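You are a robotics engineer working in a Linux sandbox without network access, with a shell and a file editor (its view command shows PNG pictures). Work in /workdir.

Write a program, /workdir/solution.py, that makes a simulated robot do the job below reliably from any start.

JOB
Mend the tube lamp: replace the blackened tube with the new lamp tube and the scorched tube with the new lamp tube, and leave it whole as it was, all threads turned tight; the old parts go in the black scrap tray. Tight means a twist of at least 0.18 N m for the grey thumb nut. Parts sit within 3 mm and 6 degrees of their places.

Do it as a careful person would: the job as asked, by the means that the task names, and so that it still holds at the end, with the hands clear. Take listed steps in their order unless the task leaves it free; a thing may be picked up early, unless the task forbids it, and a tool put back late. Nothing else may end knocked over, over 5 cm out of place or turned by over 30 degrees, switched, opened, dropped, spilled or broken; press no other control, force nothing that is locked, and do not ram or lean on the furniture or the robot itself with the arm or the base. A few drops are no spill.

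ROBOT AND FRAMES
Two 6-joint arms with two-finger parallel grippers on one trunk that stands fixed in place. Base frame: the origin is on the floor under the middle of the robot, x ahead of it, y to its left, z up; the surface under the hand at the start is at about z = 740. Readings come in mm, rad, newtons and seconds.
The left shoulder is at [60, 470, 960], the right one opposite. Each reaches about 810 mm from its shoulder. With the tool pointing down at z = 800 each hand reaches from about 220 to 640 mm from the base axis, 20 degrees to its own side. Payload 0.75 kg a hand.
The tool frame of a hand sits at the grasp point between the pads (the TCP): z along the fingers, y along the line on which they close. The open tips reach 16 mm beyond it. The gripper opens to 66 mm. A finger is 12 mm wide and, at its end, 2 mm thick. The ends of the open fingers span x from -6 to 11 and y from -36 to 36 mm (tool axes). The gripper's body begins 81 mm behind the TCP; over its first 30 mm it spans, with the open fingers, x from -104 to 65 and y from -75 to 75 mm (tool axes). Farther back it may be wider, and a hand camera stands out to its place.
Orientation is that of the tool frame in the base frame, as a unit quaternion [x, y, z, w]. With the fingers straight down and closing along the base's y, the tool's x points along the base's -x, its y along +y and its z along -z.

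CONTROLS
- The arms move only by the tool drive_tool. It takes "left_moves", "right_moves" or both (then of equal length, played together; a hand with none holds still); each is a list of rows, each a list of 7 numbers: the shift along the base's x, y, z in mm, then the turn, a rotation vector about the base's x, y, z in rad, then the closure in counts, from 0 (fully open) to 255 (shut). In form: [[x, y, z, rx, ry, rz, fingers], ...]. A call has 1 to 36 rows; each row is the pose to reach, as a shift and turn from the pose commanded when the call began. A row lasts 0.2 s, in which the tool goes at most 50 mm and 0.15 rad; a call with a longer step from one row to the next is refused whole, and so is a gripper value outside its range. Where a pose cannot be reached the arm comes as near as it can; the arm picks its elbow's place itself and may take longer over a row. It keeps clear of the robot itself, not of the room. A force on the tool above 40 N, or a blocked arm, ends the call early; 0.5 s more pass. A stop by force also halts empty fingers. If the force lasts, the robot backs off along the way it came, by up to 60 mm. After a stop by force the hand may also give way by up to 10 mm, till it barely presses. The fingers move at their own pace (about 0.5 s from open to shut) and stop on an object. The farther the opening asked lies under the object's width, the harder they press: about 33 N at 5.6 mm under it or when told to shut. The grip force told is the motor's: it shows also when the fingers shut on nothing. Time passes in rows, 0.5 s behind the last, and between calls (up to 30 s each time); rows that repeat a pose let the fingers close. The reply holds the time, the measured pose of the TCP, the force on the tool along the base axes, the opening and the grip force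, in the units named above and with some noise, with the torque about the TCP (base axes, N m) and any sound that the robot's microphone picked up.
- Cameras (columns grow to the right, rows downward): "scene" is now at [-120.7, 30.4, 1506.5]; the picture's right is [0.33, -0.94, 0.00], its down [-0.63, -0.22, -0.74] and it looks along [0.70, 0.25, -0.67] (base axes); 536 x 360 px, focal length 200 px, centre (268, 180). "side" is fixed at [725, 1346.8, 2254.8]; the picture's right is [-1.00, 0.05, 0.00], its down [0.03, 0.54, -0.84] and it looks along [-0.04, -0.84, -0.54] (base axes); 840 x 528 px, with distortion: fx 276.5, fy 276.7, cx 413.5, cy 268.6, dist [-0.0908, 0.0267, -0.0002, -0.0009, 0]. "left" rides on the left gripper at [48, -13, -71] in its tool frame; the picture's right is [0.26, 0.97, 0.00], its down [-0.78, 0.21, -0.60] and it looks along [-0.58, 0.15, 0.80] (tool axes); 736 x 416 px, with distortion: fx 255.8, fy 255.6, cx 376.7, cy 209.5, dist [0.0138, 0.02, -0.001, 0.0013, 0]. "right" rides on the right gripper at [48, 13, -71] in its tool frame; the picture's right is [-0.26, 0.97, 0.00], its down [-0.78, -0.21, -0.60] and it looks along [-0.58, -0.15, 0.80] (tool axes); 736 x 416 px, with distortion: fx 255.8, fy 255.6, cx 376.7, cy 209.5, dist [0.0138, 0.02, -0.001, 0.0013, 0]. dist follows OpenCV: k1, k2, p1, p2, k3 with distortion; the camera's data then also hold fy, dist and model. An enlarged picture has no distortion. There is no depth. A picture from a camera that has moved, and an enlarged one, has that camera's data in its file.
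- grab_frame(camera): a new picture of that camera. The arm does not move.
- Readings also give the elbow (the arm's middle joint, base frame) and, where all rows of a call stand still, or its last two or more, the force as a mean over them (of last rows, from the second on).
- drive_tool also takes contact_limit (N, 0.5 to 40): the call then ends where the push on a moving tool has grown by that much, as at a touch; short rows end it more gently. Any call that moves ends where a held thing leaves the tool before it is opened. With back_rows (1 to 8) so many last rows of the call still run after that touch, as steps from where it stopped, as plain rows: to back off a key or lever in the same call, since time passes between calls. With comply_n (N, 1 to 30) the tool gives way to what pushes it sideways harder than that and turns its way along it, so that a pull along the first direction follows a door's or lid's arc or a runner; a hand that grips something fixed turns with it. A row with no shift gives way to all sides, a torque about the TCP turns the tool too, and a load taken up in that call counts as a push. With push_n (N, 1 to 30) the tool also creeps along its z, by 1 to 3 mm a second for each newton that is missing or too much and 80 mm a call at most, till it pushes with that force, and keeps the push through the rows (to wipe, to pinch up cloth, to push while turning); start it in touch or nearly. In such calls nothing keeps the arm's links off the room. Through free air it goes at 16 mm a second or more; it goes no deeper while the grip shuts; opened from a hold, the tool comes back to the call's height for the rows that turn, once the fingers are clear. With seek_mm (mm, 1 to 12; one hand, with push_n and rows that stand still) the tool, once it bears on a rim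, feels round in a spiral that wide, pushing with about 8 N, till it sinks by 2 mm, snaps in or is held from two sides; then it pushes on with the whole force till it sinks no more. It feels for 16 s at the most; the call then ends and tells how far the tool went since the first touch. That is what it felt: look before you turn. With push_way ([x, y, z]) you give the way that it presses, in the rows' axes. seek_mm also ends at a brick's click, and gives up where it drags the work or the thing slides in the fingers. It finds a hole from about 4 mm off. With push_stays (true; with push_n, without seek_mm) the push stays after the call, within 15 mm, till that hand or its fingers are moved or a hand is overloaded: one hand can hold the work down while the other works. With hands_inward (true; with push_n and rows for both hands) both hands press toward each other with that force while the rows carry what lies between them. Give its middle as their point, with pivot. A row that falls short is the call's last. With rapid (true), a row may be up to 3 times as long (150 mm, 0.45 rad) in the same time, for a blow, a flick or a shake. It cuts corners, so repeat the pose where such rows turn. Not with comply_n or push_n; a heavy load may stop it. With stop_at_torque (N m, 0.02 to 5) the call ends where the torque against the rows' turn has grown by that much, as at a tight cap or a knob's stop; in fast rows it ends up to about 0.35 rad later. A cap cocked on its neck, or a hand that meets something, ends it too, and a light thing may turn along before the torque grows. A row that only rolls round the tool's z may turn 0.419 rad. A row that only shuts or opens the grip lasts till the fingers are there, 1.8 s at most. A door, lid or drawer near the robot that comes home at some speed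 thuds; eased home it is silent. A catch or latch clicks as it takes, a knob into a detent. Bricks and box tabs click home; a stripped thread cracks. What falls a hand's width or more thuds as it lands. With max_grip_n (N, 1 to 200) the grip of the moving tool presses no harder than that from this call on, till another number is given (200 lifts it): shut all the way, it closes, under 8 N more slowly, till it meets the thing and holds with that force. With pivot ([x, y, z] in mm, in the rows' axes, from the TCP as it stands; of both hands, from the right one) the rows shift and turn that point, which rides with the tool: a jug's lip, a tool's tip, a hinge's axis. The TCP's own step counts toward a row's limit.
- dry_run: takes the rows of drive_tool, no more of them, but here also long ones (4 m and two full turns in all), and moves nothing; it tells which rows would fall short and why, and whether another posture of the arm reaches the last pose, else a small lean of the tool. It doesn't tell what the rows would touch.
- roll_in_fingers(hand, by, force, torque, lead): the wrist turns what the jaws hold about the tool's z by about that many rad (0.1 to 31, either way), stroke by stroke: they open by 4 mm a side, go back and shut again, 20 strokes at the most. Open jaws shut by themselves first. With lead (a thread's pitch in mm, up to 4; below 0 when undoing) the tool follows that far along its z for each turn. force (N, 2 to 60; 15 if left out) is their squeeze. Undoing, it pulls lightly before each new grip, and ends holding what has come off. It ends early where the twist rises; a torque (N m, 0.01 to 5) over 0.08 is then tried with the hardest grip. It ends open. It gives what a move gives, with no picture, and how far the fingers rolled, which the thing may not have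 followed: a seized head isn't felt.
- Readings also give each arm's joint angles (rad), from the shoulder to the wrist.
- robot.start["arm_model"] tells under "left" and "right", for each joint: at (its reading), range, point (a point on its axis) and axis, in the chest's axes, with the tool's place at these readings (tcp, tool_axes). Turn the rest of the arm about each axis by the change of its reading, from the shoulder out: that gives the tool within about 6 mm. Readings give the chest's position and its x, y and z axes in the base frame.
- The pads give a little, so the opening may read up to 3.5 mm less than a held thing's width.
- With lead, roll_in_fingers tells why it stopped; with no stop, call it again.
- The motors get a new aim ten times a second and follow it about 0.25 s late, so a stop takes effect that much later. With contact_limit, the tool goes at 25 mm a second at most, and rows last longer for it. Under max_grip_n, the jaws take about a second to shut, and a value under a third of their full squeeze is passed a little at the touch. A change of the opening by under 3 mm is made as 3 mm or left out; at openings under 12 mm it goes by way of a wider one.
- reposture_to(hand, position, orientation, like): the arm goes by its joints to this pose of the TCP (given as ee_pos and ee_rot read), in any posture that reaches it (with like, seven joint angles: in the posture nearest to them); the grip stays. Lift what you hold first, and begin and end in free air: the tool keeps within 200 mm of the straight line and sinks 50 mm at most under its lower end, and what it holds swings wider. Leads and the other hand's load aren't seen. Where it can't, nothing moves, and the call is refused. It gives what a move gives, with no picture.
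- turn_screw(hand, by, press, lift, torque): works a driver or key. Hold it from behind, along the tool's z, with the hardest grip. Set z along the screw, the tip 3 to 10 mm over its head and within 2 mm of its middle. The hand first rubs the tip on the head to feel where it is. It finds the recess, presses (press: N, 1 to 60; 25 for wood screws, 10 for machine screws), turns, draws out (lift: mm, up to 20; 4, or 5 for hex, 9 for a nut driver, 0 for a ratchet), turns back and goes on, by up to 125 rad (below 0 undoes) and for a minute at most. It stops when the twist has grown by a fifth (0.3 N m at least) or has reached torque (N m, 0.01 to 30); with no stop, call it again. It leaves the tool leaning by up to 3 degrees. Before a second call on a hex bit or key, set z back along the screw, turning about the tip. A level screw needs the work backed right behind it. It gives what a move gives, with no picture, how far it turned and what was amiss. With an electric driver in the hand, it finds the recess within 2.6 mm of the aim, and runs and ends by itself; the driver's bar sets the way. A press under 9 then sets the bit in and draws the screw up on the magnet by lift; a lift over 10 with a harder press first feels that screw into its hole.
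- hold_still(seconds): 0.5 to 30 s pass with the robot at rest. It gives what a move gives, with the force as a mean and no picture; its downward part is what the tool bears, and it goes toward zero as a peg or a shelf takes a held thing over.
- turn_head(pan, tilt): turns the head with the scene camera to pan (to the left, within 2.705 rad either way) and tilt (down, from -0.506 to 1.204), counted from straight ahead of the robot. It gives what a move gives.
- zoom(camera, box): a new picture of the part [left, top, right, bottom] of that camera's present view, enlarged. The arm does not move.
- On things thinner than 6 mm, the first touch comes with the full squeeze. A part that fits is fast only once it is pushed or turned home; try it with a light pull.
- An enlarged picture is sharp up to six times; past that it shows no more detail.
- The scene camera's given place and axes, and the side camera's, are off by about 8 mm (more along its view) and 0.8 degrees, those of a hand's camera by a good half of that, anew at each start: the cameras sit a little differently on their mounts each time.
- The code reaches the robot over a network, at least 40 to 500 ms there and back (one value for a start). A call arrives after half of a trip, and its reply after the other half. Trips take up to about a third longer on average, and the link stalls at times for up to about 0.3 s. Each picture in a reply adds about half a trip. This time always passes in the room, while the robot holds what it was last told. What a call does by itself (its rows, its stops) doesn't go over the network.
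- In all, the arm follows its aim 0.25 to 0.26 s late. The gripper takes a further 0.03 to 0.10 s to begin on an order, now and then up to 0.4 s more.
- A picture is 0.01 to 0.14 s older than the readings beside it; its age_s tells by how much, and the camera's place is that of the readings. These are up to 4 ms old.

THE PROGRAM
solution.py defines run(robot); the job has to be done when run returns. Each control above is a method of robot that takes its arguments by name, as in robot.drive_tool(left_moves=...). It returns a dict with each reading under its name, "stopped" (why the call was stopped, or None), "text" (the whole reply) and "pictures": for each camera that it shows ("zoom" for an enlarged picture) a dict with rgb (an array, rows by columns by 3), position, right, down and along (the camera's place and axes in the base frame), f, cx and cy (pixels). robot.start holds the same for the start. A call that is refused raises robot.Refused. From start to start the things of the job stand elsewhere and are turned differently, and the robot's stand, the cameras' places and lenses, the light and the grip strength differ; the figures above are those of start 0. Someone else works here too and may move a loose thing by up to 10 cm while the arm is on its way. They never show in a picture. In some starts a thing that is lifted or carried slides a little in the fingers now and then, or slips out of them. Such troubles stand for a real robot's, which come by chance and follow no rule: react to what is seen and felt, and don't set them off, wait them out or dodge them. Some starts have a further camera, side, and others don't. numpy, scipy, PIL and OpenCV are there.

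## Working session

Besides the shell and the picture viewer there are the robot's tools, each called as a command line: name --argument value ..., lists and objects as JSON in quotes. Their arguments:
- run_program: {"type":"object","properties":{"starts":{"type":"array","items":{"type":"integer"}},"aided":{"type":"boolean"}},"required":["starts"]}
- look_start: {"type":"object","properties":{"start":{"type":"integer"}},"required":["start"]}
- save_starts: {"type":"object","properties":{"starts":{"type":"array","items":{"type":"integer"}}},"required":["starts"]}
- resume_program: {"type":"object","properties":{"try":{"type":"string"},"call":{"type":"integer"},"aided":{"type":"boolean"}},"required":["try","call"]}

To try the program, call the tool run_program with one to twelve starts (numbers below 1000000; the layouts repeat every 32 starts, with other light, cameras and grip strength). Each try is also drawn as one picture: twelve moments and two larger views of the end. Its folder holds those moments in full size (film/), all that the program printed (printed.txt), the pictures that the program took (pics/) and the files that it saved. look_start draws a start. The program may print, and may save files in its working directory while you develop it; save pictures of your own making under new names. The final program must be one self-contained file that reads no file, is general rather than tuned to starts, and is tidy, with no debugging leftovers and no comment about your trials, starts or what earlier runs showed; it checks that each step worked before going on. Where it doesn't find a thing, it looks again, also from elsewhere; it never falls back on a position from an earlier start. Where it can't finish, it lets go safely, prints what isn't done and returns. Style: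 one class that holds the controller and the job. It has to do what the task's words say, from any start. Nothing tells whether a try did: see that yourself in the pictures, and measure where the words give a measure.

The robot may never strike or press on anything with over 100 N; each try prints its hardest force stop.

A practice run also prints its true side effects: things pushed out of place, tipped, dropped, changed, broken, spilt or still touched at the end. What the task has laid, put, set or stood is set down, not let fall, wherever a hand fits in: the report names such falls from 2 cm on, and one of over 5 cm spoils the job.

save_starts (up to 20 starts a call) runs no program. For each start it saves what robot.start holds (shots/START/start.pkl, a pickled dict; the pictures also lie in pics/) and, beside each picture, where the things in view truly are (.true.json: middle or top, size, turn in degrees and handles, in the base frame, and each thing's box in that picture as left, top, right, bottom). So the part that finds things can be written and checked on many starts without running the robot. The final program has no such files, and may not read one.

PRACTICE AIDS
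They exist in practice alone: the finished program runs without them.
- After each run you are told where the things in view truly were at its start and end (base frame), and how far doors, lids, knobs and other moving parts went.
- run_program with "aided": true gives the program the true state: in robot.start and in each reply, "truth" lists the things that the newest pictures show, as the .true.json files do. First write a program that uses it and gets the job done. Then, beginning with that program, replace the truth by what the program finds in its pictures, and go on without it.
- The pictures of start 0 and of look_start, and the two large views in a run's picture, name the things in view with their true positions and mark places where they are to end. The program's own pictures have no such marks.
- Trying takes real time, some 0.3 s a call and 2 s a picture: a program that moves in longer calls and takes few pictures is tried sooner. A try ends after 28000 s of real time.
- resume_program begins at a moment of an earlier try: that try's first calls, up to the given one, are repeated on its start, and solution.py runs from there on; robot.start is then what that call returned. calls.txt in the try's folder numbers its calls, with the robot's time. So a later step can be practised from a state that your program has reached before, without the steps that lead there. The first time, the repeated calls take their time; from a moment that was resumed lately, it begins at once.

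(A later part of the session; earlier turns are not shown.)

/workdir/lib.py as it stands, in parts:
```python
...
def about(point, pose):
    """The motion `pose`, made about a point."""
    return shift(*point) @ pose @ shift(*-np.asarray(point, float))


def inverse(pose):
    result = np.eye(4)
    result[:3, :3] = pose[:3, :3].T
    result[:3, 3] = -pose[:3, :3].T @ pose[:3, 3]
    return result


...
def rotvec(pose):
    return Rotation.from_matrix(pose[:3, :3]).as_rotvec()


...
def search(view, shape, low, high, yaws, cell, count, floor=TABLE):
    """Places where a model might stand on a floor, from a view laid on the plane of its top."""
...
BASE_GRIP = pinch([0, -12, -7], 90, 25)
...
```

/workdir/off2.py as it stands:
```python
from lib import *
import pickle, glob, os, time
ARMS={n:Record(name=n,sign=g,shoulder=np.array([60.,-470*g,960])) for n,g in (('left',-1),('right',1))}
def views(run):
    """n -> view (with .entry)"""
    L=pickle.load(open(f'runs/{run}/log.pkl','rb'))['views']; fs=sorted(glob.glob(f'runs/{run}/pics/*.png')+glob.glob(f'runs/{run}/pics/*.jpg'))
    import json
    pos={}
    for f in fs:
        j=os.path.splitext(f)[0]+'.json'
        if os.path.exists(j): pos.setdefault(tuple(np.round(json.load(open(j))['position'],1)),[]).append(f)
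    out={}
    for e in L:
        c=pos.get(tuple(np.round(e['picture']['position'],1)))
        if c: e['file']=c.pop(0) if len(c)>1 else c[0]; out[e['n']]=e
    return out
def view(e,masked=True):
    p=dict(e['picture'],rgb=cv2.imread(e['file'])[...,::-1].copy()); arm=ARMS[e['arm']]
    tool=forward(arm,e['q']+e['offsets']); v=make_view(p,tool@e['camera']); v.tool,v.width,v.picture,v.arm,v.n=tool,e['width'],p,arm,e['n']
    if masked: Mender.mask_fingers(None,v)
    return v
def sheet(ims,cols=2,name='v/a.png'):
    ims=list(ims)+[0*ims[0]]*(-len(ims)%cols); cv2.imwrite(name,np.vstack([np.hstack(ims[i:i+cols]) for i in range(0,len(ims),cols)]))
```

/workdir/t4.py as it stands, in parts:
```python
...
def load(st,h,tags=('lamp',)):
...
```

```bash
cd /workdir && cat > lg.sh <<'EOF'
# lg.sh file from to
sed -n "$2,$3p" $1 | sed -E 's/ t=[0-9]+//; s/ Tz=[-0-9.]+//; s/ +/ /g; s/ sup .* moved/ mv/' | cut -c1-${4:-150}
EOF
for s in 258 203; do n=$(grep -n "Trying" runs/055_start$s/out.txt | head -1 | cut -d: -f1); echo == $s; bash lg.sh runs/055_start$s/out.txt $((n-32)) $((n+8)); done; grep -n "def holder_grip" -A32 src/f_plan.py; grep -n "def hand_gaps" -B12 -A14 src/a_geo.py
```

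```text
== 258
 gap 33.0
 [459] l held new tube share 0.96 mv [0. 0. 0.1] [ 0.1 -0.3 -0.2]
 [460] l refine lamp share 0.86 mv [-0. 0.3 -0.1] [ 0. 0. -0.]
[460] l entering [-0.2 -7.1 -0.1] aim [-0.1 0. 0.3] p=[25. 62.2 76.1] F=[-4.1 5.1 2.4] w=30.7 f=32.9
 gap 30.0
 [462] l held new tube share 1.00 mv [ 0.1 0.1 -0. ] [ 0. -0.4 -0.3]
 [463] l refine lamp share 0.89 mv [0.2 0.1 0. ] [-0. 0.1 -0. ]
 [465] l held new tube share 0.96 mv [0.1 0. 0. ] [ 0. -0.4 -0.3]
 [466] l refine lamp share 0.88 mv [ 0.1 0.2 -0.1] [ 0. -0.1 0.1]
[466] l push 0 [-0.1 -1.1 -0. ] p=[25.1 68.2 76.2] F=[-16.2 4.9 4.6] w=30.7 f=33.3
[466] r holder p=[ 92.6 129.7 123.1] F=[ 7.9 1.2 25.6] w=0.0 f=25.8
 gap 29.0
[467] r harder 29 10 p=[ 69.4 89.4 122.9] F=[ 5.7 2.7 29.5] w=0.0 f=25.4
 gap 6.0
 [469] l held new tube share 0.94 mv [ 0.1 -0.3 -0. ] [ 0. -0.3 -0.3]
 [470] l refine lamp share 0.90 mv [-0.3 -0.2 0.2] [-0. 0. 0.1]
 [472] l held new tube share 0.92 mv [ 0. -0.2 0.1] [ 0. -0.3 -0.2]
 [473] l refine lamp share 0.87 mv [ 0.4 0.2 -0.1] [-0.1 0. -0.1]
[473] l push 4 [-0.2 -1.5 0.2] p=[24.9 68.3 76.3] F=[-16.9 4.1 5.7] w=30.7 f=33.0
[473] r holder p=[ 69.4 89.2 122.9] F=[ 5.8 3.3 29. ] w=0.0 f=25.4
 gap 6.0
 [475] l held new tube share 0.98 mv [ 0.1 -0.3 0. ] [ 0.1 -0.3 -0.3]
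 [476] l refine lamp share 0.88 mv [-0.2 -0. 0. ] [ 0. -0. 0.1]
 <477> heard: snap
 [478] l held new tube share 0.98 mv [ 0.1 -0. 0.2] [ 0.1 -0.3 -0.2]
 [479] l refine lamp share 0.88 mv [ 0.4 0.5 -0. ] [ 0. 0.1 -0. ]
[479] l push 7 [ 0.1 -0.8 0.6] p=[25.1 69.2 76.5] F=[-19.4 7.9 11.7] w=30.7 f=33.1
[479] r holder p=[ 69.4 88.5 122.9] F=[ 4.8 3.3 28.9] w=0.0 f=26.2
 gap 3.0
 TRUTH let go ([372.0, 175.0, 799.0], -93.0) [([-74.0, -12.0, 7.0], -93.0, 90), ([-24.0, -11.0, 7.0], -93.0, 90), ([26.0, -12.0, 7.0], -93.0, 90), ([7
 seated? [-0.1 -0.3 0.1] [-0.7 -0. 0.1] 47
 gap 2.0
Trying again: the hands are in each other's way
 gap 1.0
 gap 3.0
Trying again: the hands are in each other's way
 gap 1.0
 gap 3.0
Trying again: the hands are in each other's way
 gap 1.0
 gap 3.0
== 203
 [483] l held new tube share 0.87 mv [-0.1 -0.1 0. ] [ 0.1 -0.1 0.1]
 [484] l refine lamp share 0.90 mv [ 0.2 -0.1 0.1] [ 0.1 -0. -0.1]
[484] l entering [ -0.4 -15. 0.1] aim [-0.1 0. 0.7] p=[24.9 56.2 77.5] F=[-4.7 6.1 0.9] w=30.9 f=32.7
 gap 29.0
 [486] l held new tube share 0.80 mv [ 0. -0.1 0.2] [ 0.2 -0.1 -0.1]
 [487] l refine lamp share 0.85 mv [-0.3 -0.1 -0. ] [-0. -0. 0.1]
[487] l entering [-0.3 -7.2 0.6] aim [0.2 0. 0.8] p=[24.4 64. 77.6] F=[-6. 4.9 0.6] w=30.9 f=32.8
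 gap 27.0
 [489] l held new tube share 0.80 mv [ 0.1 -0.4 0.1] [ 0.1 -0.1 -0.1]
 [490] l refine lamp share 0.89 mv [ 0.2 -0.1 0.1] [-0.1 0. 0.1]
 [492] l held new tube share 0.80 mv [0. 0. 0.] [ 0.1 -0.1 -0.1]
 [493] l refine lamp share 0.84 mv [-0. 0.3 -0. ] [-0. 0. -0.]
[493] l push 0 [ 0.1 -2.4 0.7] p=[25.1 69.4 77.9] F=[-10.9 12.4 6. ] w=30.9 f=32.7
[493] r holder p=[ 75.3 138.7 120. ] F=[ 2. -4.5 22.3] w=0.0 f=25.9
 gap 27.0
[494] r harder 32 10 p=[ 75.1 138.2 119.7] F=[ 8.4 -7.8 27.8] w=0.0 f=25.8
 gap 26.0
 [496] l held new tube share 0.79 mv [0.1 0.2 0.1] [-0.1 -0.1 -0.2]
 [497] l refine lamp share 0.83 mv [ 0.1 -0.1 0.1] [ 0. -0. -0.1]
 [499] l held new tube share 0.85 mv [ 0.1 -0.2 -0.1] [ 0.1 -0.1 -0.1]
 [500] l refine lamp share 0.86 mv [-0. 0.3 -0.2] [0. 0. 0.1]
[500] l push 4 [ 0.2 -2.3 0.7] p=[25.2 69.4 77.8] F=[-10.2 12. 6.3] w=30.9 f=33.2
[500] r holder p=[ 77. 126.3 119.5] F=[ 5.2 -6.1 30.4] w=0.0 f=25.7
 gap 23.0
 [502] l held new tube share 0.85 mv [0.1 0. 0. ] [ 0.1 -0.1 -0.1]
 [503] l refine lamp share 0.90 mv [-0.1 -0.4 0.2] [-0. -0. -0.1]
 <504> heard: snap
 [505] l held new tube share 0.85 mv [ 0.1 -0. -0. ] [ 0.1 -0.2 -0.2]
 [506] l refine lamp share 0.88 mv [0. 0.4 0.1] [ 0. -0.1 0. ]
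[506] l push 7 [ 0.1 -1.3 0.7] p=[25.1 70.5 77.9] F=[-8. 10. 7.4] w=30.9 f=32.7
[506] r holder p=[ 79.7 114.8 119.2] F=[ 4.1 -3.1 28.7] w=0.0 f=25.9
 gap 14.0
Trying again: the hands are in each other's way
 gap 14.0
 gap 7.0
Trying again: the hands are in each other's way
 gap 13.0
 gap 7.0
Trying again: the hands are in each other's way
 gap 13.0
 gap 7.0
25:    def holder_grip(self, socket, brace):
26-        """How the right hand best presses on the lamp, in line with a socket and clear of the left hand there."""
27-        arm, lamp, grips, worth = self.right, resting(self.lamp), [], []
28-        in_line = SOCKETS[socket][0, 3]
29-        places = [shift(x, y - brace, FLANGE) for x in np.linspace(in_line + 20, 115, 11) for y in (114, 128)]
30-        places += [shift(124, y, 88) for y in (-45, 45)]
31-        tilts = list(product(range(-20, 41, 20), (20, 30, 38, 44, 50), (0, 45, -45, 90, -90, 145, -145)))
32-        for swing, lean, roll in tilts:
33-            tilt = hand([0, 0, 0], swing, lean) @ turn(Z, roll)
34-            tips = apply(tilt, TIPS)
35-            grips += list(facing(arm, lamp @ places) @ shift(*-tips[tips[:, 2].argmin()]) @ tilt)
36-            worth += [(in_line - place[0, 3]) / 2 - abs(place[1, 3] - 100) / 20
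37-                      - abs(swing) / 8 - ((lean - 30) / 8) ** 2 - abs(roll) / 50 for place in places]
38-        grips, worth = np.array(grips), worth + np.random.default_rng(self.tries).normal(0, 2 * self.tries, len(worth))
39-        worth -= 40 * np.maximum(abs(solve(arm, grips)[:, 5]) - 2.55, 0)
40-        clear = self.hand_is_clear(grips, (self.room(), 80), (-self.from_edge, 45))
41-        margins = self.lifted_margin(arm, grips, 30)
42-        usable = np.flatnonzero(clear & (margins > 0))
43-        busy = [lamp @ SOCKETS[socket] @ shift(0, y, z) @ BASE_GRIP
44-                for y, z in ((2, 0), (-18, 0), (-18, 35), (0, 35), (-30, 70), (-30, 120))]
45-        if len(usable):
46-            gaps = hand_gaps(grips[usable], busy)
47-            best = (worth[usable] + 2 * np.minimum(gaps, 27) + 400 * np.minimum(margins[usable], 0.08)).argmax()
48-            g = inverse(lamp) @ grips[usable[best]]; print("holder", socket, apply(g, [5, 0, 16])[:2].round(), tilts[usable[best] // len(places)], gaps[best].round(), margins[usable[best]].round(2))  #D
49-            if gaps[best] > 18:
50-                return inverse(lamp) @ grips[usable[best]]
51-        return None
52-
53-    def nut_margins(self, lamps, side):
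54-        return np.array([self.lifted_margin(arm, facing(arm, lamps @ shift(side * STUD_X, 0, FLANGE)) @ NUT_GRIP, 30)
55-                         for arm in self.arms])
56-
57-    def working_margin(self, lamps):
176-    fore = np.sin(q[1] + q[2])
177-    grip = fore * np.cos(q[4]) + np.cos(q[1] + q[2]) * np.sin(q[4]) * np.cos(q[3])
178-    elbow = 0.3 * fore + 0.07 * grip
179-    return np.array([0, 0.3 * np.sin(q[1]) + 0.06 * np.cos(q[1]) + elbow * 0.7, elbow,
180-                     0.3 * fore * np.sin(q[4]) * np.sin(q[3]), 0.3 * grip, 0])
181-
182-
183-def hand_points(poses):
184-    poses = np.array(poses)
185-    return HAND_POINTS @ poses[:, :3, :3].swapaxes(1, 2) + poses[:, None, :3, 3]
186-
187-
188:def hand_gaps(poses, others):
189-    """How far a hand at each of a stack of poses stays from one at any of the other poses, up to 60 mm."""
190-    distances, _ = KDTree(hand_points(others).reshape(-1, 3)).query(hand_points(poses), distance_upper_bound=60)
191-    return np.minimum(distances.min(1), 60)
192-
193-
194-def facing(arm, poses):
195-    """The poses' places, turned about the vertical so that their x points away from the arm's shoulder."""
196-    outward = unit((poses[..., :3, 3] - arm.shoulder) * [1, 1, 0])
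197-    result = poses.copy()
198-    result[..., :3, :3] = np.stack([outward, np.cross(Z, outward), 0 * outward + Z], -1)
199-    return result
200-
201-
202-def waist_lever(arm, poses, ways):
```

```bash
cd /workdir && cat > t80.py <<'EOF'
import glob,re,sys
for f in sorted(glob.glob(sys.argv[1])):
    L=open(f).read().split('\n'); cur=None
    for l in L:
        if l.startswith('holder '):
            if cur: print(cur)
            cur=f[5:8]+f[14:17]+' '+re.sub(r' +',' ',l[7:]).replace('. ',' ').replace('.]',']')
        m=re.search(r'r (holding|harder \d+ \d+| *holder).* p=\[(.*?)\] F=\[(.*?)\]',l)
        if m and cur:
            n=lambda s:' '.join('%.0f'%float(x) for x in s.split())
            t=m.group(1).strip()
            cur+=' |'+({'holding':'H ','holder':''}.get(t,t+' '))+n(m.group(2))+(' F '+n(m.group(3)) if t!='holder' else '')
        if l.startswith('Trying') and cur: cur+=' !'+l[14:34]
    if cur: print(cur)
EOF
python3 t80.py 'runs/05[05]_start*/out.txt' | cut -c1-260
```

```text
050202 0 [ -2 118] (40, 38, 90) 27.0 0.09 |H -1 -0 0 F -6 0 23 !the new tube is out  !the new tube is out  !the new tube is out  !the new tube is out  !the new tube is out  !the new tube is out  !the new tube is out  !the new tube is out 
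050258 0 [ 28 110] (20, 44, 0) 29.0 0.09 |H -1 1 -0 F -10 -10 26 !the new tube is out  !the new tube is out  !the new tube is out  !the new tube is out  !the new tube is out  !the new tube is out  !the new tube is out  !the new tube is out 
050259 0 [ -4 130] (20, 38, -90) 28.0 0.27 |H -1 1 0 F -6 1 26 !the new tube is out  !the new tube is out  !the new tube is out  !the new tube is out  !the new tube is out  !the new tube is out  !the new tube is out  !the new tube is out 
050260 0 [ 27 124] (20, 38, 0) 29.0 0.13 |H -1 0 -0 F -5 -0 28
050260 0 [ 11 132] (20, 44, 0) 27.0 0.12 |H -1 0 0 F -2 -8 26 |17 132 128
050260 2 [ 81 118] (40, 50, 90) 28.0 0.32 |H -2 1 1 F -4 1 23
050260 2 [ 64 132] (40, 58, 0) 26.0 0.25 |H -12 -20 -0 F 1 1 24 !the right hand slid 
050260 2 [ 78 134] (40, 50, 45) 26.0 0.28 |H -2 1 0 F 8 -0 26 |84 140 125 !the hood doesn't go  !the left arm was sto !the lamp has gone fr
050262 0 [ -2 118] (40, 38, 90) 27.0 0.21 |H -2 1 0 F -13 -4 23
050262 0 [ -2 126] (40, 38, 90) 29.0 0.19 |H -1 0 0 F 6 -2 29 |6 132 119 |harder 29 10 6 132 119 F 7 -10 34 |6 133 119 |6 132 119
050262 2 [ 81 118] (40, 50, 90) 28.0 0.49 |H -1 1 0 F -8 -0 23 !the new tube is out  !the new tube is out  !the new tube is out  !the new tube is out  !the new tube is out  !the new tube is out  !the new tube is out  !the new tube is out 
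050274 0 [ -4 130] (20, 38, -90) 26.0 0.22 |H -1 1 0 F -7 -2 26 !the new tube is out  !the new tube is out  !the new tube is out  !the new tube is out  !the new tube is out  !the new tube is out  !the new tube is out  !the new tube is out 
050275 0 [ -4 130] (20, 38, -90) 28.0 0.13 |H -1 2 -1 F -13 -6 23
050275 0 [ -4 138] (20, 38, -90) 29.0 0.11 |H -2 1 0 F -8 -12 25 |5 135 120 |harder 29 9 4 134 120 F 4 -9 37 |5 134 120 |5 134 120
050275 2 [ 82 118] (40, 50, 90) 34.0 0.41 |H -2 1 -0 F -12 -4 24
050275 2 [ 75 126] (40, 50, 90) 31.0 0.38 |H -3 0 -0 F 2 -6 29 |83 135 119 |harder 32 10 83 135 119 F 9 -7 34 |83 135 119 |83 135 119 !the hood doesn't go 
050276 0 [ 28 110] (20, 44, 0) 28.0 0.12 |H -1 2 -0 F -12 -10 24
050276 0 [ 28 118] (20, 44, 0) 29.0 0.09 |H -1 0 0 F 8 3 28 |33 118 123 |harder 26 9 33 117 123 F 16 6 30 |33 118 123
050276 2 [ 88 118] (40, 50, 90) 28.0 0.24 |H -0 2 -1 F -13 -8 23 !the new tube is out  !the new tube is out  !the new tube is out  !the new tube is out  !the new tube is out  !the new tube is out  !the new tube is out  !the new tube is out 
050279 0 [ -4 130] (0, 38, -90) 28.0 0.24 |H -2 -1 1 F -6 0 27
050279 0 [ -4 138] (0, 38, -90) 28.0 0.24 |H -1 -0 1 F -3 -8 26 |4 133 120
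050279 2 [ 58 123] (40, 58, 0) 28.0 0.45 |H 0 23 -3 F -2 -2 24 !the right hand slid 
050279 2 [ 82 118] (20, 50, 90) 34.0 0.12 |H -1 1 0 F -3 4 20 !the new tube is out  !the new tube is out  !the new tube is out  !the new tube is out  !the new tube is out  !the new tube is out  !the new tube is out  !the new tube is out 
050280 0 [ 13 118] (20, 38, 90) 30.0 0.12 |H 0 1 -1 F -4 3 24 !the new tube is out  !the new tube is out  !the new tube is out  !the new tube is out  !the new tube is out  !the new tube is out  !the new tube is out  !the new tube is out 
050284 0 [ 28 118] (20, 38, 90) 30.0 0.25 |H -2 2 1 F -15 -12 24 !the new tube is out  !the new tube is out  !the new tube is out  !the new tube is out  !the new tube is out  !the new tube is out  !the new tube is out  !the new tube is out 
050285 0 [ 28 110] (20, 44, 0) 34.0 0.16 |H -1 0 0 F -1 4 27
050285 0 [ 28 118] (20, 44, 0) 34.0 0.13 |H 0 2 0 F 10 4 26 |36 120 126
050285 2 [ 82 118] (40, 50, 90) 29.0 0.24 |H -2 1 0 F -5 1 23
050285 2 [ 64 132] (40, 58, 0) 27.0 0.18 |H -8 -16 -1 F -6 -6 26 !the right hand slid 
050285 2 [ 88 126] (40, 44, 90) 28.0 0.24 |H -1 -0 0 F 9 0 28 |97 134 121
055202 0 [ -4 130] (20, 38, -90) 26.0 0.33 |H -1 2 1 F -3 2 25
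055202 0 [ -4 138] (20, 38, -90) 26.0 0.31 |H -1 2 1 F 7 -1 28 |6 134 121
055202 2 [ 82 118] (40, 50, 90) 31.0 0.47 |H -2 2 0 F -7 -2 24
055202 2 [ 69 135] (40, 50, -145) 28.0 0.48 |H -10 -18 -2 F 1 1 26 !the right hand slid 
055202 2 [ 71 128] (40, 50, 145) 26.0 0.48 |H -11 -19 -1 F -0 0 23 !the right hand slid 
055202 2 [ 71 128] (40, 50, 145) 26.0 0.48 |H -8 -18 -0 F 1 1 24 !the right hand slid 
055202 2 [ 89 112] (40, 44, 90) 27.0 0.47 |H -1 1 1 F 2 -5 28 |98 120 120 |harder 32 10 98 120 120 F 10 -5 33 |97 120 120 !the left arm was sto
055202 2 [ 85 134] (40, 50, 45) 33.0 0.48 |H -1 1 0 F -1 -6 28 |92 138 124 |harder 31 10 76 96 123 F 3 2 31 |76 94 123 |76 94 123 !the hands are in eac
055203 0 [ -5 130] (0, 38, -90) 28.0 0.27 |H -2 1 1 F -5 2 27
055203 0 [ -5 138] (0, 38, -90) 30.0 0.28 |H -2 -0 1 F -0 -6 27 |4 134 122 |harder 31 9 4 134 121 F 6 -8 34 |3 134 121 |4 134 121
055203 2 [ 76 119] (20, 50, 90) 26.0 0.09 |H -2 2 0 F -6 2 23
055203 2 [ 69 127] (20, 50, 90) 26.0 0.09 |H -2 1 -1 F -1 -8 25 |75 139 120 |harder 32 10 75 138 120 F 8 -8 28 |77 126 120 |80 115 119 !the hands are in eac !the hands are in eac !the hands are in eac !the hands are in eac !the hands are in eac !the hands are 
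055210 0 [ 13 130] (20, 38, -90) 31.0 0.24 |H -2 0 -0 F -8 -3 24
055210 0 [ 14 138] (20, 38, -90) 37.0 0.22 |H -3 -0 1 F -2 -9 26 |22 131 120 |harder 32 9 21 131 120 F 9 -4 36 |21 131 120 !the left arm was sto
055210 2 [ 81 118] (40, 50, 90) 28.0 0.4 |H -1 1 0 F -7 -2 24
055210 2 [ 78 132] (40, 50, 0) 27.0 0.39 |H -12 -20 -1 F 6 3 24 !the right hand slid 
055210 2 [ 71 132] (40, 50, 0) 23.0 0.37 |H -11 -19 -1 F 2 1 26 !the right hand slid 
055210 2 [ 93 129] (40, 44, -45) 30.0 0.44 |H -1 0 0 F 2 -5 27 |103 128 123 |harder 31 10 103 127 123 F 6 -6 33 |103 126 123 !the hands are in eac
055213 0 [ 14 130] (20, 38, -90) 31.0 0.29 |H -3 0 1 F -9 -5 26
055213 0 [ 14 138] (20, 38, -90) 35.0 0.27 |H -3 -0 1 F 1 -6 24 |22 132 121
055213 2 [ 81 118] (40, 50, 90) 27.0 0.43 |H -1 1 1 F -12 -6 24
055213 2 [ 78 132] (40, 50, 0) 26.0 0.41 |H -13 -19 0 F 5 4 25 !the right hand slid 
055213 2 [ 71 132] (40, 50, 0) 23.0 0.39 |H -12 -20 0 F 0 -0 25 !the right hand slid 
055213 2 [ 93 129] (40, 44, -45) 29.0 0.46 |H -2 1 1 F 2 -2 26 |102 127 124 |harder 31 10 102 127 124 F 13 -2 33 |102 127 124 !the hands are in eac
055258 0 [ 28 110] (20, 44, 0) 29.0 0.11 |H -0 0 -0 F -9 -4 24
055258 0 [ 44 113] (0, 38, 90) 27.0 0.19 |H -2 -1 0 F 4 -2 25 |53 112 121
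055258 2 [ 88 118] (40, 50, 90) 29.0 0.23 |H -1 3 0 F -12 -7 24
055258 2 [ 86 130] (40, 50, -45) 28.0 0.22 |H -3 1 -0 F 3 -3 27 |93 130 123 |harder 29 10 69 89 123 F 6 3 30 |69 89 123 |69 88 123 !the hands are in eac !the hands are in eac !the hands are in eac !the hands are in eac !the hands are in eac !the hands are in e
055259 0 [ -4 130] (20, 38, -90) 28.0 0.26 |H -1 1 -0 F -5 2 24
055259 0 [ -4 138] (20, 38, -90) 29.0 0.27 |H -2 -0 1 F 3 -4 26 |4 134 122 |harder 31 10 3 133 122 F 11 -9 35 |4 133 122 |4 133 122
055259 2 [ 75 118] (40, 50, 90) 28.0 0.44 |H -1 0 -0 F -7 2 23
055259 2 [ 75 126] (40, 50, 90) 31.0 0.44 |H -2 1 -0 F 7 -0 25 |85 135 119 |harder 30 10 84 135 119 F 9 -7 32 |84 135 119
055262 0 [ -3 118] (40, 38, 90) 27.0 0.19 |H -0 1 0 F -11 -4 23
055262 0 [ -3 126] (40, 38, 90) 28.0 0.15 |H -1 -1 1 F 7 0 28 |6 130 119 |harder 29 10 6 130 119 F 8 -5 30 |6 131 119 |6 131 119
055262 2 [ 86 121] (40, 50, -45) 28.0 0.48 |H -1 2 0 F -7 2 22
055262 2 [ 85 134] (40, 50, 45) 28.0 0.49 |H -2 1 0 F -0 -5 27 |92 138 121 |harder 31 10 72 100 122 F 2 1 33 |71 98 121 |71 98 122 |72 96 122 !the hands are in eac !the hands are in eac !the reflector needs 
055274 0 [ -4 130] (20, 38, -90) 26.0 0.21 |H 0 1 -0 F -1 5 28
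055274 0 [ -4 138] (20, 38, -90) 25.0 0.19 |H -2 -1 0 F 7 -1 27 |7 132 119 |harder 30 9 6 131 120 F 14 -0 33 |7 131 120
055274 2 [ 82 118] (40, 50, 90) 30.0 0.44 |H -2 1 0 F -7 -3 23
055274 2 [ 78 131] (40, 50, 0) 28.0 0.42 |H -12 -18 -0 F -2 -1 25 !the right hand slid 
055274 2 [ 71 131] (40, 50, 0) 24.0 0.4 |H -12 -18 -0 F 2 1 26 !the right hand slid 
055274 2 [ 93 129] (40, 44, -45) 30.0 0.47 |H -1 -0 0 F 2 -5 30 |104 128 123 |harder 29 10 104 128 123 F 14 -2 32 |104 128 123 !the hands are in eac
055276 0 [ 28 111] (20, 44, 0) 25.0 0.11 |H -1 1 0 F -2 1 27
055276 0 [ 28 119] (20, 44, 0) 25.0 0.07 |H -1 -0 1 F 6 2 22 !the new tube doesn't
055276 0 [ 45 119] (20, 44, 0) 41.0 0.19 |H -1 1 0 F 4 -4 26 |50 118 123
055276 2 [ 94 118] (40, 50, 90) 30.0 0.25 |H -1 2 -1 F -6 -2 24
055276 2 [ 94 138] (40, 38, -90) 26.0 0.1 |H 0 1 0 F 1 -4 24 |105 136 117 |harder 32 10 104 136 117 F 12 1 32 |104 136 117
055279 0 [ -2 118] (20, 38, 90) 27.0 0.34 |H -2 0 -0 F -3 3 29
055279 0 [-24 133] (40, 50, 45) 27.0 0.15 |H -3 -0 0 F 12 2 27 |-20 140 122 !the right arm was st
055279 0 [ -6 138] (20, 38, -90) 28.0 0.33 |H -1 -0 1 F 3 -5 30 !the new tube doesn't
055279 0 [ -6 134] (20, 38, 45) 26.0 0.3 |H -1 0 -0 F -2 -8 29 |-1 140 124 |harder 32 9 -1 140 124 F 9 -7 36 !the left arm was sto
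055279 0 [ -7 133] (40, 38, 45) 29.0 0.1 |H 0 1 -2 F 12 2 29 !the new tube doesn't
055279 0 [ -6 131] (20, 44, 0) 28.0 0.31 |H -1 -0 -0 F -2 -8 30 |0 134 125 |harder 29 9 -0 134 125 F 3 -12 36 |0 134 125
055279 2 [ 75 118] (20, 50, 90) 26.0 0.12 |H -3 1 -0 F -6 4 23
055279 2 [ 75 126] (20, 50, 90) 27.0 0.12 |H -1 -0 0 F 2 -5 26 |83 135 118 !the left arm was sto
055280 0 [ 13 118] (20, 38, 90) 29.0 0.11 |H 1 0 0 F -0 5 28
055280 0 [ 13 126] (20, 38, 90) 27.0 0.09 |H -1 1 1 F 7 0 29 |23 133 121 |harder 29 9 24 133 121 F 14 -0 32 |24 133 121 |23 133 121
055280 2 [ 82 118] (40, 50, 90) 31.0 0.34 |H -2 0 1 F -6 -1 22
055280 2 [ 69 135] (40, 50, -145) 28.0 0.3 |H -11 -20 1 F 2 2 25 !the right hand slid 
055280 2 [ 71 128] (40, 50, 145) 26.0 0.3 |H -11 -22 -1 F 4 3 24 !the right hand slid 
055280 2 [ 71 128] (40, 50, 145) 26.0 0.3 |H -12 -22 0 F 6 6 26 !the right hand slid 
055280 2 [ 89 112] (40, 44, 90) 27.0 0.36 |H 0 1 1 F 3 -2 27 |99 122 121 |harder 30 10 99 122 121 F 10 -7 33 |99 122 121 !the nut has gone fro
055284 0 [ 28 118] (20, 38, 90) 28.0 0.22 |H -1 1 -0 F -8 -7 26
055284 0 [ 28 133] (20, 38, 0) 27.0 0.12 |H 1 1 0 F 7 0 30 |36 131 126 |harder 25 10 36 131 127 F 13 0 31 |36 131 126
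055284 2 [ 94 118] (40, 50, 90) 29.0 0.35 |H -2 1 1 F -14 -8 24
055284 2 [ 94 126] (40, 50, 90) 28.0 0.34 |H -1 0 -1 F 1 -6 27 |106 131 119 !the right arm was st
055284 2 [ 94 126] (40, 50, 90) 28.0 0.34 |H -1 0 -1 F 0 -6 29 |105 131 119 |harder 30 10 105 131 119 F 10 -5 34 |105 131 119 !the reflector doesn'
```

```bash
cd /workdir && for s in 202 210 284 279; do for n in $(grep -n "Trying.*stopped" runs/055_start$s/out.txt | cut -d: -f1); do echo == $s; bash lg.sh runs/055_start$s/out.txt $((n-14)) $((n+6)) 230 | grep -vE "^ gap|share|TRUTH"; done; done
```

```text
== 202
[558] l push 0 [-0.3 -1.2 -0. ] p=[24.7 69.6 77.7] F=[-14. 7.6 3.3] w=30.8 f=33.2
[558] r holder p=[ 97.9 120.3 119.5] F=[ 3. -3.1 22.9] w=0.0 f=25.5
[559] r harder 32 10 p=[ 97.6 120.3 119.7] F=[ 9.7 -5. 32.7] w=0.0 f=25.8
 loose 33.1 0.96 tight 31.9 0.94
[565] l push 4 [-0.2 -1.4 0.2] p=[24.9 69.6 77.8] F=[-15.1 9.2 5.4] w=30.8 f=33.1
[565] r holder p=[ 97. 120.4 120.1] F=[ 9.1 -5.9 32.8] w=0.0 f=25.8
 <566> stopped in row 5 (right hand): the force on the tool passed its limit at 44 N (the readings are from after the stop); the commanded pose is now the measured one
Trying again: the left arm was stopped
[569] l pulled [ -2. -10.2 0.7] p=[23.1 61. 78.1] F=[ 7.4 -8.9 -9.4] w=30.8 f=33.5
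== 210
[371] r harder 32 9 p=[ 21.2 131.2 120.1] F=[ 8.9 -4.3 35.7] w=0.0 f=23.5
 <375> heard: snap
[377] l push 4 [-0.1 -0.3 0.5] p=[-75.2 71.5 78.2] F=[-16.7 5.5 7.9] w=30.8 f=32.8
[377] r holder p=[ 21. 131.1 120.1] F=[11.4 -2.2 32.5] w=0.0 f=23.6
 seated? [-0.1 0.1 0.1] [-1.1 -0.1 0. ] 46
 <383> stopped in row 16 (right hand): the force on the tool passed its limit at 43 N (the readings are from after the stop); the commanded pose is now the measured one
Trying again: the left arm was stopped
 seated? [ 0. -0.1 0.2] [-0.8 -0.2 -0.1] 49
CHECKPOINT black 404 786.5
holder 2 [ 81. 118.] (40, 50, 90) 28.0 0.4
== 284
 loose 33.7 0.98 tight 32.5 0.96
[488] l entering [-0.6 -6.7 0.4] aim [-0.3 0. 0.4] p=[24.3 65. 77.6] F=[-4.8 5.4 1.2] w=30.7 f=33.2
[494] l push 0 [-0. -1.8 0.5] p=[24.8 69.9 77.6] F=[-15.3 5.1 4.6] w=30.7 f=33.0
[494] r holder p=[105.5 130.9 119.2] F=[-0.2 -3.4 25.1] w=0.0 f=23.5
 <495> stopped in row 3 (right hand): the force on the tool passed its limit at 42 N (the readings are from after the stop); the commanded pose is now the measured one
Trying again: the right arm was stopped
 loose 34.9 0.96 tight 31.2 0.90
[498] l pulled [ 3.1 -14.8 11.6] p=[27.7 57.8 88.3] F=[ 5.2 -8.2 -3.9] w=30.7 f=33.2
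== 279
[375] l entering [ 1.6 -14. 0.2] aim [1.7 0. 1. ] p=[-73.4 56.8 77. ] F=[-7.1 5.4 0.1] w=30.8 f=33.4
[378] l entering [ 0.6 -6.5 0.3] aim [0.4 0. 1.1] p=[-74.6 64.3 77.3] F=[-7.4 5.4 1.9] w=30.8 f=33.1
[384] l push 0 [-0.1 -1.4 0.6] p=[-75.3 69.1 77.3] F=[-10.8 9.7 4.8] w=30.8 f=32.8
[384] r holder p=[-19.6 140.4 122.5] F=[11.1 2.5 25.2] w=0.0 f=24.9
 <385> stopped in row 3 (right hand): the force on the tool passed its limit at 40 N (the readings are from after the stop); the commanded pose is now the measured one
Trying again: the right arm was stopped
 loose 32.0 0.92 tight 27.2 0.85
[388] l pulled [ -1.4 -12.3 9.6] p=[-76.5 57. 87.3] F=[ 8.6 -7.1 -4.6] w=30.8 f=32.8
== 279
[557] l entering [ 0.2 -7.7 0.3] aim [-0.1 0. 2.8] p=[-75.1 62.8 77.3] F=[-7.2 6.6 2.1] w=30.8 f=33.2
 loose 30.7 0.89 tight 29.2 0.89
[563] l push 0 [ 0.2 -1.5 0.6] p=[-74.9 69. 77.3] F=[-16.8 14.2 6.6] w=30.8 f=32.8
[563] r holder p=[ -1.2 140.2 124. ] F=[ 1.5 -5.1 23.3] w=0.0 f=25.1
[564] r harder 32 9 p=[ -1.3 140.2 123.9] F=[ 9.3 -7.2 35.7] w=0.0 f=25.5
 <565> stopped in row 4 (right hand): the force on the tool passed its limit at 43 N (the readings are from after the stop); the commanded pose is now the measured one
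Trying again: the left arm was stopped
 loose 30.8 0.92 tight 28.8 0.83
[568] l pulled [ -0.5 -15.3 7.9] p=[-75.6 56.7 84.2] F=[ 8. -5.8 -4.9] w=30.8 f=32.9
== 279
[1133] l closed in p=[0.6 0.1 0.8] F=[-7.7 10.2 -0.4] w=44.9 f=0.1
[1138] l done up 4.57 twist 0.01 p=[-2.5 -1. 24.2] F=[-1.3 -1.3 0.8] w=25.4 f=9.6
[1144] l done up 3.64 twist 0.05 p=[-2.8 -1.3 23.6] F=[ 3.5 -6.3 0.1] w=25.3 f=9.5
[1150] l done up 2.72 twist 0.03 p=[-2.9 -1.1 21.8] F=[-2.4 0.9 -0.4] w=25.1 f=9.8
[1156] l done up 1.79 twist 0.03 p=[-2.5 -0.9 20.6] F=[ 2. -5.2 -0.4] w=24.8 f=9.9
[1162] l done up 0.86 twist 0.05 p=[-1.8 -1.1 20.1] F=[ 2.7 -6.1 0. ] w=24.7 f=9.9
[1169] l done up -0.07 twist 0.01 p=[-4.8 -7.6 19.1] F=[ 1.6 -3.4 1.4] w=16.9 f=8.0
 <1170> stopped in row 4 (left hand): the held thing left the tool; the commanded pose is now the measured one
Trying again: the left arm was stopped
[1193] l closed in p=[0.2 0.1 1.1] F=[ 7.8 -11.5 -0.9] w=44.3 f=0.0
```

```bash
cd /workdir && for s in 213; do for n in $(grep -n "Trying.*each other" runs/055_start$s/out.txt | cut -d: -f1); do echo == $s; bash lg.sh runs/055_start$s/out.txt $((n-8)) $((n+6)) 130 ; done; done; for s in 276 279; do for n in $(grep -n "Trying.*doesn't enter" runs/055_start$s/out.txt | cut -d: -f1); do echo == $s; bash lg.sh runs/055_start$s/out.txt $((n-130)) $((n)) 200 | grep -E "entering" | sed -E 's/ p=.*F=/ F=/; s/ w=.*//; s/ l entering//' | paste - - ; done; done
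```

```text
== 213
 [527] l held new tube share 0.90 mv [ 0.1 -0.1 0.1] [-0. 0.1 0.1]
 [528] l refine lamp share 0.83 mv [ 0.4 -0. 0.3] [0. 0.1 0.1]
[528] l push 4 [ 0.1 -0.3 0.4] p=[24.9 75.5 77.1] F=[-15.3 5.5 10. ] w=30.9 f=33.2
[528] r holder p=[102.2 127.3 124.2] F=[13.3 -2.6 32.7] w=0.0 f=25.9
 gap 29.0
 TRUTH let go ([378.0, 104.0, 799.0], -102.0) [([-75.0, -12.0, 7.0], -102.0, 90), ([-25.0, -11.0, 7.0], -102.0, 90), ([25.0, -11.0
 seated? [ 0.1 -0.2 -0.1] [-1. 0. 0.] 38
 gap 9.0
Trying again: the hands are in each other's way
 gap 5.0
 gap 25.0
 gap 26.0
 [545] l fix lamp share 0.87 mv [ 0.3 -0.3 0. ] [-0.2 0.1 -0. ]
 seated? [ 0.1 -0.2 0. ] [-1. -0.1 -0.2] 41
CHECKPOINT scorc 550 1163.2
== 276
[346] [ 0.2 -14.5 0.1] aim [0. 0. 0.] F=[-3.7 3.6 -0.3]	[349] [ 0.5 -9.9 -0.5] aim [-0.1 0. 0.1] F=[-8.3 4.9 6. ]
[353] [ -0.3 -14.9 -0.2] aim [-0.4 0. 0.4] F=[-4.3 4.2 1.2]	[356] [ 0.1 -9.4 -0.1] aim [-0.1 0. 0.9] F=[-8.1 6.6 4. ]
[360] [ 0.5 -15.9 1.8] aim [-0.2 0. 1. ] F=[-4.4 2.9 0.8]	[363] [ 1.3 -9.6 -0.1] aim [-0.6 0. 0.5] F=[-9.4 6.8 4.2]
[367] [ -0.9 -14.7 0.7] aim [-1.1 0. 1. ] F=[-4.6 3.5 0.4]	[370] [-1.2 -9.5 -0.1] aim [-0.3 0. 0.1] F=[-10.6 6.6 5.6]
[374] [ 0.3 -15.9 -0.1] aim [ 0.1 0. -0.1] F=[-5. 3.8 1. ]	[377] [ 1.3 -9.6 -0. ] aim [1.1 0. 0.3] F=[-11.4 8.1 6. ]
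[381] [ 0.5 -12. 1.7] aim [1.1 0. 0.4] F=[-3.6 2.3 3.2]	[384] [-0.9 -9.8 -0.3] aim [-0.4 0. -0.7] F=[-9.1 5.4 5.2]
[388] [ 0.5 -15.1 -1.3] aim [-0.7 0. -0.5] F=[-4.2 3.6 2. ]	[391] [-0. -9.7 -0.1] aim [-1.1 0. 0.8] F=[-7.9 4. 3.4]
[395] [ -0.9 -14.5 0. ] aim [-1.1 0. 1. ] F=[-4.7 3.3 2.3]	[398] [ 0.2 -9.7 -0. ] aim [-0.3 0. 1.2] F=[-6.8 4.8 -0.1]
[402] [ 0.2 -15.5 1.8] aim [-0.4 0. 1.3] F=[-3.7 3.8 0.8]	[405] [ 0.1 -9.6 -0. ] aim [-0.6 0. 0.8] F=[-10.2 3.7 4.4]
[409] [ -1.6 -15.2 0. ] aim [-0.6 0. 1.2] F=[-4. 3.6 0.7]	[412] [ 0. -10.3 -0.3] aim [0.7 0. 0.8] F=[-10.4 6.5 8.6]
[416] [ 2.9 -13.3 1.4] aim [0.7 0. 0.7] F=[-4.1 4.3 1.1]	[419] [ 1.4 -6.7 0.2] aim [-0.5 0. -0.2] F=[-3.7 3. 3.6]
[426] [ -2.1 -15. -1.3] aim [-0.4 0. -0.2] F=[-3.9 3.9 0.8]	[429] [-0.7 -9.8 -0.1] aim [0. 0. 1.1] F=[-10.3 5.1 4.3]
== 279
[433] [ 0.6 -14.4 -4.5] aim [0. 0. 0.] F=[-7.4 5.6 0.7]	[436] [ 0.1 -13.9 -6.3] aim [-0.4 0. 3.9] F=[-12.2 10.2 1.6]
[440] [ -2.2 -16. -1.4] aim [-0.5 0. 4. ] F=[-7.6 5.1 1.6]	[443] [ -0.1 -13.9 -4.4] aim [1.2 0. 4. ] F=[-10.7 9.4 4.7]
[447] [ 3.4 -16.5 -0.2] aim [1.3 0. 4. ] F=[-7.2 6.5 1.1]	[450] [ -0.5 -13.5 -3.9] aim [-1.4 0. 4. ] F=[-11.5 9. 4.3]
[454] [ -0.8 -16.7 -1.5] aim [-1.2 0. 4. ] F=[-7.6 5.3 0.6]	[457] [ -0.8 -13.5 -5.9] aim [-0.6 0. 4. ] F=[-14.8 12.2 3.7]
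[461] [ 2. -16.9 -0.7] aim [-0.3 0. 4. ] F=[-7.3 5.9 0.7]	[464] [ 1.1 -14.6 -4.8] aim [-0.7 0. 4. ] F=[-15.3 13.3 5.7]
[468] [ -1.5 -16.2 -1.5] aim [-0.5 0. 4. ] F=[-7.8 4.9 0.6]	[471] [ -0.9 -12.9 -4.6] aim [-0.6 0. 4. ] F=[-16.1 12. 4.5]
[475] [ -0.5 -16.7 -1.5] aim [-0.8 0. 4. ] F=[-7. 5. 1.]	[478] [ -0.8 -13.7 -5.3] aim [-0.4 0. 4. ] F=[-17. 13. 4.7]
[482] [ 0.2 -16.7 -0.8] aim [-0.1 0. 4. ] F=[-7.7 5.8 2. ]	[485] [ 0.5 -13.7 -4.6] aim [-0.2 0. 4. ] F=[-11.2 8.3 5.3]
[489] [ 0.3 -17.2 -1.4] aim [-0.4 0. 4. ] F=[-8.3 4.5 0. ]	[492] [ -0.1 -13.5 -4.2] aim [-0.7 0. 4. ] F=[-9.6 8.2 4.5]
[496] [ -0.3 -16.3 -2. ] aim [-0.6 0. 4. ] F=[-7.7 5.1 0.6]	[499] [ -0.3 -13.3 -5.5] aim [-0.4 0. 4. ] F=[-15.5 13.2 6. ]
[503] [ 2.2 -16.5 -1.5] aim [-0.3 0. 4. ] F=[-8. 5.2 1.1]	[506] [ 1.7 -14.2 -5.4] aim [-0.8 0. 4. ] F=[-18.8 14. 7. ]
[510] [ -1.4 -15.8 -0.3] aim [-0.9 0. 4. ] F=[-3. 2.3 2.4]	[513] [ -0.9 -13.1 -4.7] aim [-1. 0. 4.] F=[-17.1 13.2 5.4]
== 279
[610] [ 0.5 -14. -6.1] aim [0. 0. 0.] F=[-9.8 7.8 2.5]	[613] [ 0.6 -13.5 -5.8] aim [-0.4 0. 4. ] F=[-15.1 11.2 0.2]
[617] [ -1. -17.2 -0.5] aim [-0.6 0. 4. ] F=[-7.5 6.1 0.3]	[620] [ -0.9 -13.5 -4.3] aim [0.2 0. 4. ] F=[-17.6 14.4 4.8]
[624] [ 2.4 -15.2 0.6] aim [0.6 0. 4. ] F=[-7.8 6.1 1.1]	[627] [ 0.3 -13.5 -4.1] aim [-1.4 0. 4. ] F=[-15.9 12.1 3.7]
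[631] [ -1. -15.3 -2.6] aim [-1.5 0. 4. ] F=[-8.2 5.8 0.8]	[634] [ -0.6 -13. -4.2] aim [-0.7 0. 4. ] F=[-13.1 10.7 4.8]
[638] [ 1. -16.3 -0.9] aim [-0.5 0. 4. ] F=[-8. 5.9 0.9]	[641] [ 1. -14.2 -3.6] aim [-0. 0. 4.] F=[-17. 14.4 5.4]
[645] [ -0.8 -15.1 -1. ] aim [0.1 0. 4. ] F=[-7.7 6.3 0.7]	[648] [ -0.4 -13.4 -4.5] aim [-0.4 0. 4. ] F=[-16.9 13.8 5.5]
[652] [ -2.9 -15.8 -0.6] aim [-0.8 0. 4. ] F=[-7.6 5.5 0.7]	[655] [ -0.8 -13. -4.9] aim [1.5 0. 4. ] F=[-14.6 12.4 6.3]
[659] [ 2.2 -16.7 0.1] aim [1.9 0. 4. ] F=[-7.2 6.5 1.3]	[662] [ -0.7 -11.2 0.2] aim [0.1 0. 4. ] F=[-15.8 12.3 6.6]
[666] [ -0. -16.6 0.4] aim [0.4 0. 4. ] F=[-7.4 6.4 0.9]	[669] [ 0.1 -13.9 -4.4] aim [0.4 0. 4. ] F=[-19.9 15.8 5.5]
[673] [ 0.8 -15.2 -1.7] aim [0.4 0. 4. ] F=[-7.3 5.7 1.2]	[676] [ -0.5 -13.5 -5.4] aim [-0.2 0. 4. ] F=[-16.7 11.5 4.6]
[680] [ 1.6 -16. -0.2] aim [-0.1 0. 4. ] F=[-7.3 4.4 0.5]	[683] [ 1.4 -13.9 -4.3] aim [-0.1 0. 4. ] F=[-16.4 12.5 6.3]
[687] [ -1.9 -15.7 -0.5] aim [-0. 0. 4.] F=[-6.9 6.6 0.2]	[690] [ -1. -12.7 -5.1] aim [0.2 0. 4. ] F=[-18.2 14.4 5.6]
```

```bash
cd /workdir && cat > t81.py <<'EOF'
from off2 import *
import sys
def tab(run,a,b):
    L=pickle.load(open(f'runs/{run}/log.pkl','rb'))['views']
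    prev=None
    for i,e in enumerate(L):
        if a<=e['n']<=b and e['items'] and e['items'][0][0]=='held new tube' and L[i+1]['items'] and L[i+1]['items'][0][0]=='refine lamp':
            tube=e['items'][0][1]; lamp=L[i+1]['items'][0][1]
            rel=inverse(lamp)@tube; held=e['camera']@tube; dev=BASE_GRIP@held
            print(e['n'],'in lamp',rel[:3,3],np.degrees(rotvec(rel)),'grip dev',about(12*Y,dev)[:3,3],np.degrees(rotvec(dev)))
if __name__=='__main__': tab(sys.argv[1],int(sys.argv[2]),int(sys.argv[3]))
EOF
./py t81.py 055_start276 335 490 | awk 'NR<8 || NR>22'; echo; ./py t81.py 055_start279 365 800 | awk 'NR<11 || NR%4==0'
```

```text
337 in lamp [-75.3  66.8  99.5] [ 0.4 -0.7  0.1] grip dev [ 0.  -5.3 -0.2] [-0.8 -0.1  0.1]
341 in lamp [-74.4  65.9  66.8] [-0.1  0.  -0.3] grip dev [ 0.  -5.5 -0.4] [-0.7  0.2  0. ]
345 in lamp [-74.9  70.5  66.2] [-0.1 -0.1 -0.1] grip dev [ 0.1 -5.4 -0.3] [-0.5  0.1  0. ]
348 in lamp [-74.4  75.1  65.6] [-0.6 -0.4  0.2] grip dev [ 0.1 -5.2 -0.3] [-0.4  0.1  0. ]
352 in lamp [-75.2  70.1  65.8] [-0.2 -0.1  0.2] grip dev [ 0.1 -5.3 -0.3] [-0.3  0.1  0.1]
355 in lamp [-74.8  75.6  65.9] [-0.3 -0.   0.1] grip dev [ 0.1 -5.2 -0.3] [-0.3  0.1  0.1]
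359 in lamp [-74.5  69.1  67.9] [-0.5 -0.2  0.2] grip dev [ 0.1 -5.4 -0.4] [-0.3  0.2  0.1]
415 in lamp [-72.2  71.7  67.5] [-0.   0.1 -0.5] grip dev [ 0.2 -5.7 -0.2] [0.7 0.1 0.3]
418 in lamp [-73.6  78.3  66.2] [-0.1 -0.5 -0.1] grip dev [ 0.2 -5.7 -0.1] [0.8 0.1 0.3]
421 in lamp [-74.9  79.9  66.2] [-0.3  0.1  0.1] grip dev [ 0.1 -5.7 -0.1] [ 0.8 -0.   0.2]
425 in lamp [-77.1  70.   64.8] [-0.4 -0.2 -0. ] grip dev [ 0.2 -5.6 -0.1] [ 0.7 -0.  -0. ]
428 in lamp [-75.7  75.2  66.1] [-0.8 -0.1  0. ] grip dev [ 0.2 -5.6 -0.1] [ 0.6 -0.   0. ]
431 in lamp [-75.1  67.1  67.2] [-0.8  0.  -0.1] grip dev [ 0.2 -5.6 -0.2] [0.5 0.  0. ]
455 in lamp [-75.8  66.5  99.1] [0.6 0.  0.2] grip dev [ 0.2 -5.9 -0.1] [ 0.5 -0.1  0.2]
459 in lamp [-73.9  67.   67.1] [-0.1 -0.3 -0. ] grip dev [ 0.2 -5.6 -0.2] [ 0.5 -0.1  0.1]
463 in lamp [-74.8  70.7  66.3] [-0.3 -0.2  0.1] grip dev [ 0.2 -5.6 -0.2] [ 0.5 -0.1  0.1]
466 in lamp [-75.9  78.6  66.2] [-0.2 -0.   0. ] grip dev [ 0.2 -5.6 -0.1] [ 0.6 -0.1  0.2]
469 in lamp [-75.2  83.7  66.3] [-0.1  0.2 -0.5] grip dev [ 0.2 -5.7 -0. ] [ 0.7 -0.1  0.2]
472 in lamp [-75.   84.7  66.4] [ 0.  -0.  -0.2] grip dev [ 0.2 -5.8  0. ] [ 0.6 -0.1  0.1]

367 in lamp [-76.6  71.5  65.9] [-0.1  0.2 -0.4] grip dev [0.1 0.2 0.1] [-0.2 -0.3  0.2]
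370 in lamp [-76.2  72.4  64.9] [-1.3  0.2 -0.2] grip dev [0.1 0.1 0.1] [-0.2 -0.2  0.2]
374 in lamp [-73.3  71.   66.2] [-0.  -0.1  0.2] grip dev [ 0.2 -0.1  0.2] [ 0.  -0.3  0.2]
377 in lamp [-74.4  78.5  66.4] [-0.3 -0.1 -0.2] grip dev [0.2 0.  0.2] [ 0.1 -0.2  0.1]
380 in lamp [-75.1  83.5  66.5] [-0.  -0.1  0.1] grip dev [0.2 0.4 0.3] [ 0.2 -0.3  0.2]
383 in lamp [-75.1  83.6  66.6] [-0.1 -0.  -0. ] grip dev [0.2 0.3 0.3] [ 0.2 -0.2  0.1]
387 in lamp [-76.4  72.7  75.6] [-1.2 -0.3 -0.1] grip dev [ 0.1  1.3 -0.4] [-1.8 -0.6  0.2]
390 in lamp [-77.   72.5  88.6] [ 0.6  0.4 -0.1] grip dev [ 0.1  0.9 -0.3] [-1.7 -0.3  0.2]
423 in lamp [-74.   64.7  92.2] [-1.1 -0.1 -0.3] grip dev [ 0.1  0.6 -0.2] [-1.9 -0.2  0.2]
428 in lamp [-74.9  63.8  63. ] [-0.1 -0.3  0.5] grip dev [ 0.1  0.5 -0.2] [-1.8 -0.2  0.2]
435 in lamp [-74.9  71.1  60.1] [-1.7  0.1 -0.1] grip dev [ 0.2 -0.2  0. ] [-1.5 -0.2  0.1]
449 in lamp [-75.6  71.5  62.5] [-1.7 -0.2 -0.2] grip dev [ 0.2 -0.2  0.2] [-1.2 -0.2  0.2]
463 in lamp [-73.8  70.4  61.6] [-1.8 -0.2  0.2] grip dev [ 0.2 -0.1  0.1] [-1.3 -0.2  0.2]
477 in lamp [-75.8  71.3  61.1] [-1.5 -0.1 -0.1] grip dev [ 0.1 -0.4  0.1] [-1.2 -0.2  0.2]
491 in lamp [-75.1  71.5  62.2] [-1.6 -0.1 -0.1] grip dev [0.2 0.  0. ] [-1.1 -0.2  0.2]
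505 in lamp [-73.3  70.8  61.1] [-1.9 -0.4  0.1] grip dev [ 0.2 -0.2  0.1] [-1.  -0.2  0.2]
539 in lamp [-73.9  66.9  95.4] [-0.5  0.2 -0.2] grip dev [ 0.2 -0.1  0.1] [-0.9 -0.2  0.2]
553 in lamp [-75.1  70.5  67.9] [-0.3 -0.2 -0.2] grip dev [0.1 0.  0.1] [-0.7 -0.3  0.2]
567 in lamp [-75.5  69.7  73.9] [0.3 0.2 0. ] grip dev [ 0.2 -1.5  0.6] [-0.9 -0.2  0. ]
612 in lamp [-74.5  71.5  60.6] [-2.  -0.1 -0.3] grip dev [ 0.1 -0.7  0.2] [-1.5 -0.2  0.2]
626 in lamp [-74.7  71.5  62.3] [-1.7 -0.2 -0.2] grip dev [ 0.2 -0.3  0.1] [-1.6 -0.2  0.2]
640 in lamp [-73.9  70.8  62.8] [-1.7 -0.2  0.1] grip dev [ 0.1 -0.1  0. ] [-1.6 -0.2  0.2]
654 in lamp [-75.9  72.   61.5] [-1.9  0.3 -0.3] grip dev [ 0.1 -0.3  0.1] [-1.5 -0.2  0.2]
668 in lamp [-75.   71.2  62.1] [-2.2 -0.2 -0.2] grip dev [ 0.2 -0.2  0. ] [-1.3 -0.2  0.2]
682 in lamp [-73.7  71.2  62.1] [-1.8 -0.3 -0.1] grip dev [ 0.1 -0.2 -0. ] [-1.3 -0.2  0.2]
715 in lamp [-74.4  66.8  94.6] [-0.2 -0.2 -0.4] grip dev [ 0.1  0.  -0.1] [-1.3 -0.3  0.2]
730 in lamp [-75.   69.4  67.5] [-0.5 -0.3 -0. ] grip dev [ 0.1  0.  -0. ] [-1.  -0.3  0.2]
743 in lamp [-74.7  83.4  66.5] [-0.1 -0.1 -0.3] grip dev [ 0.2 -0.1  0.2] [-0.7 -0.3  0.1]
```

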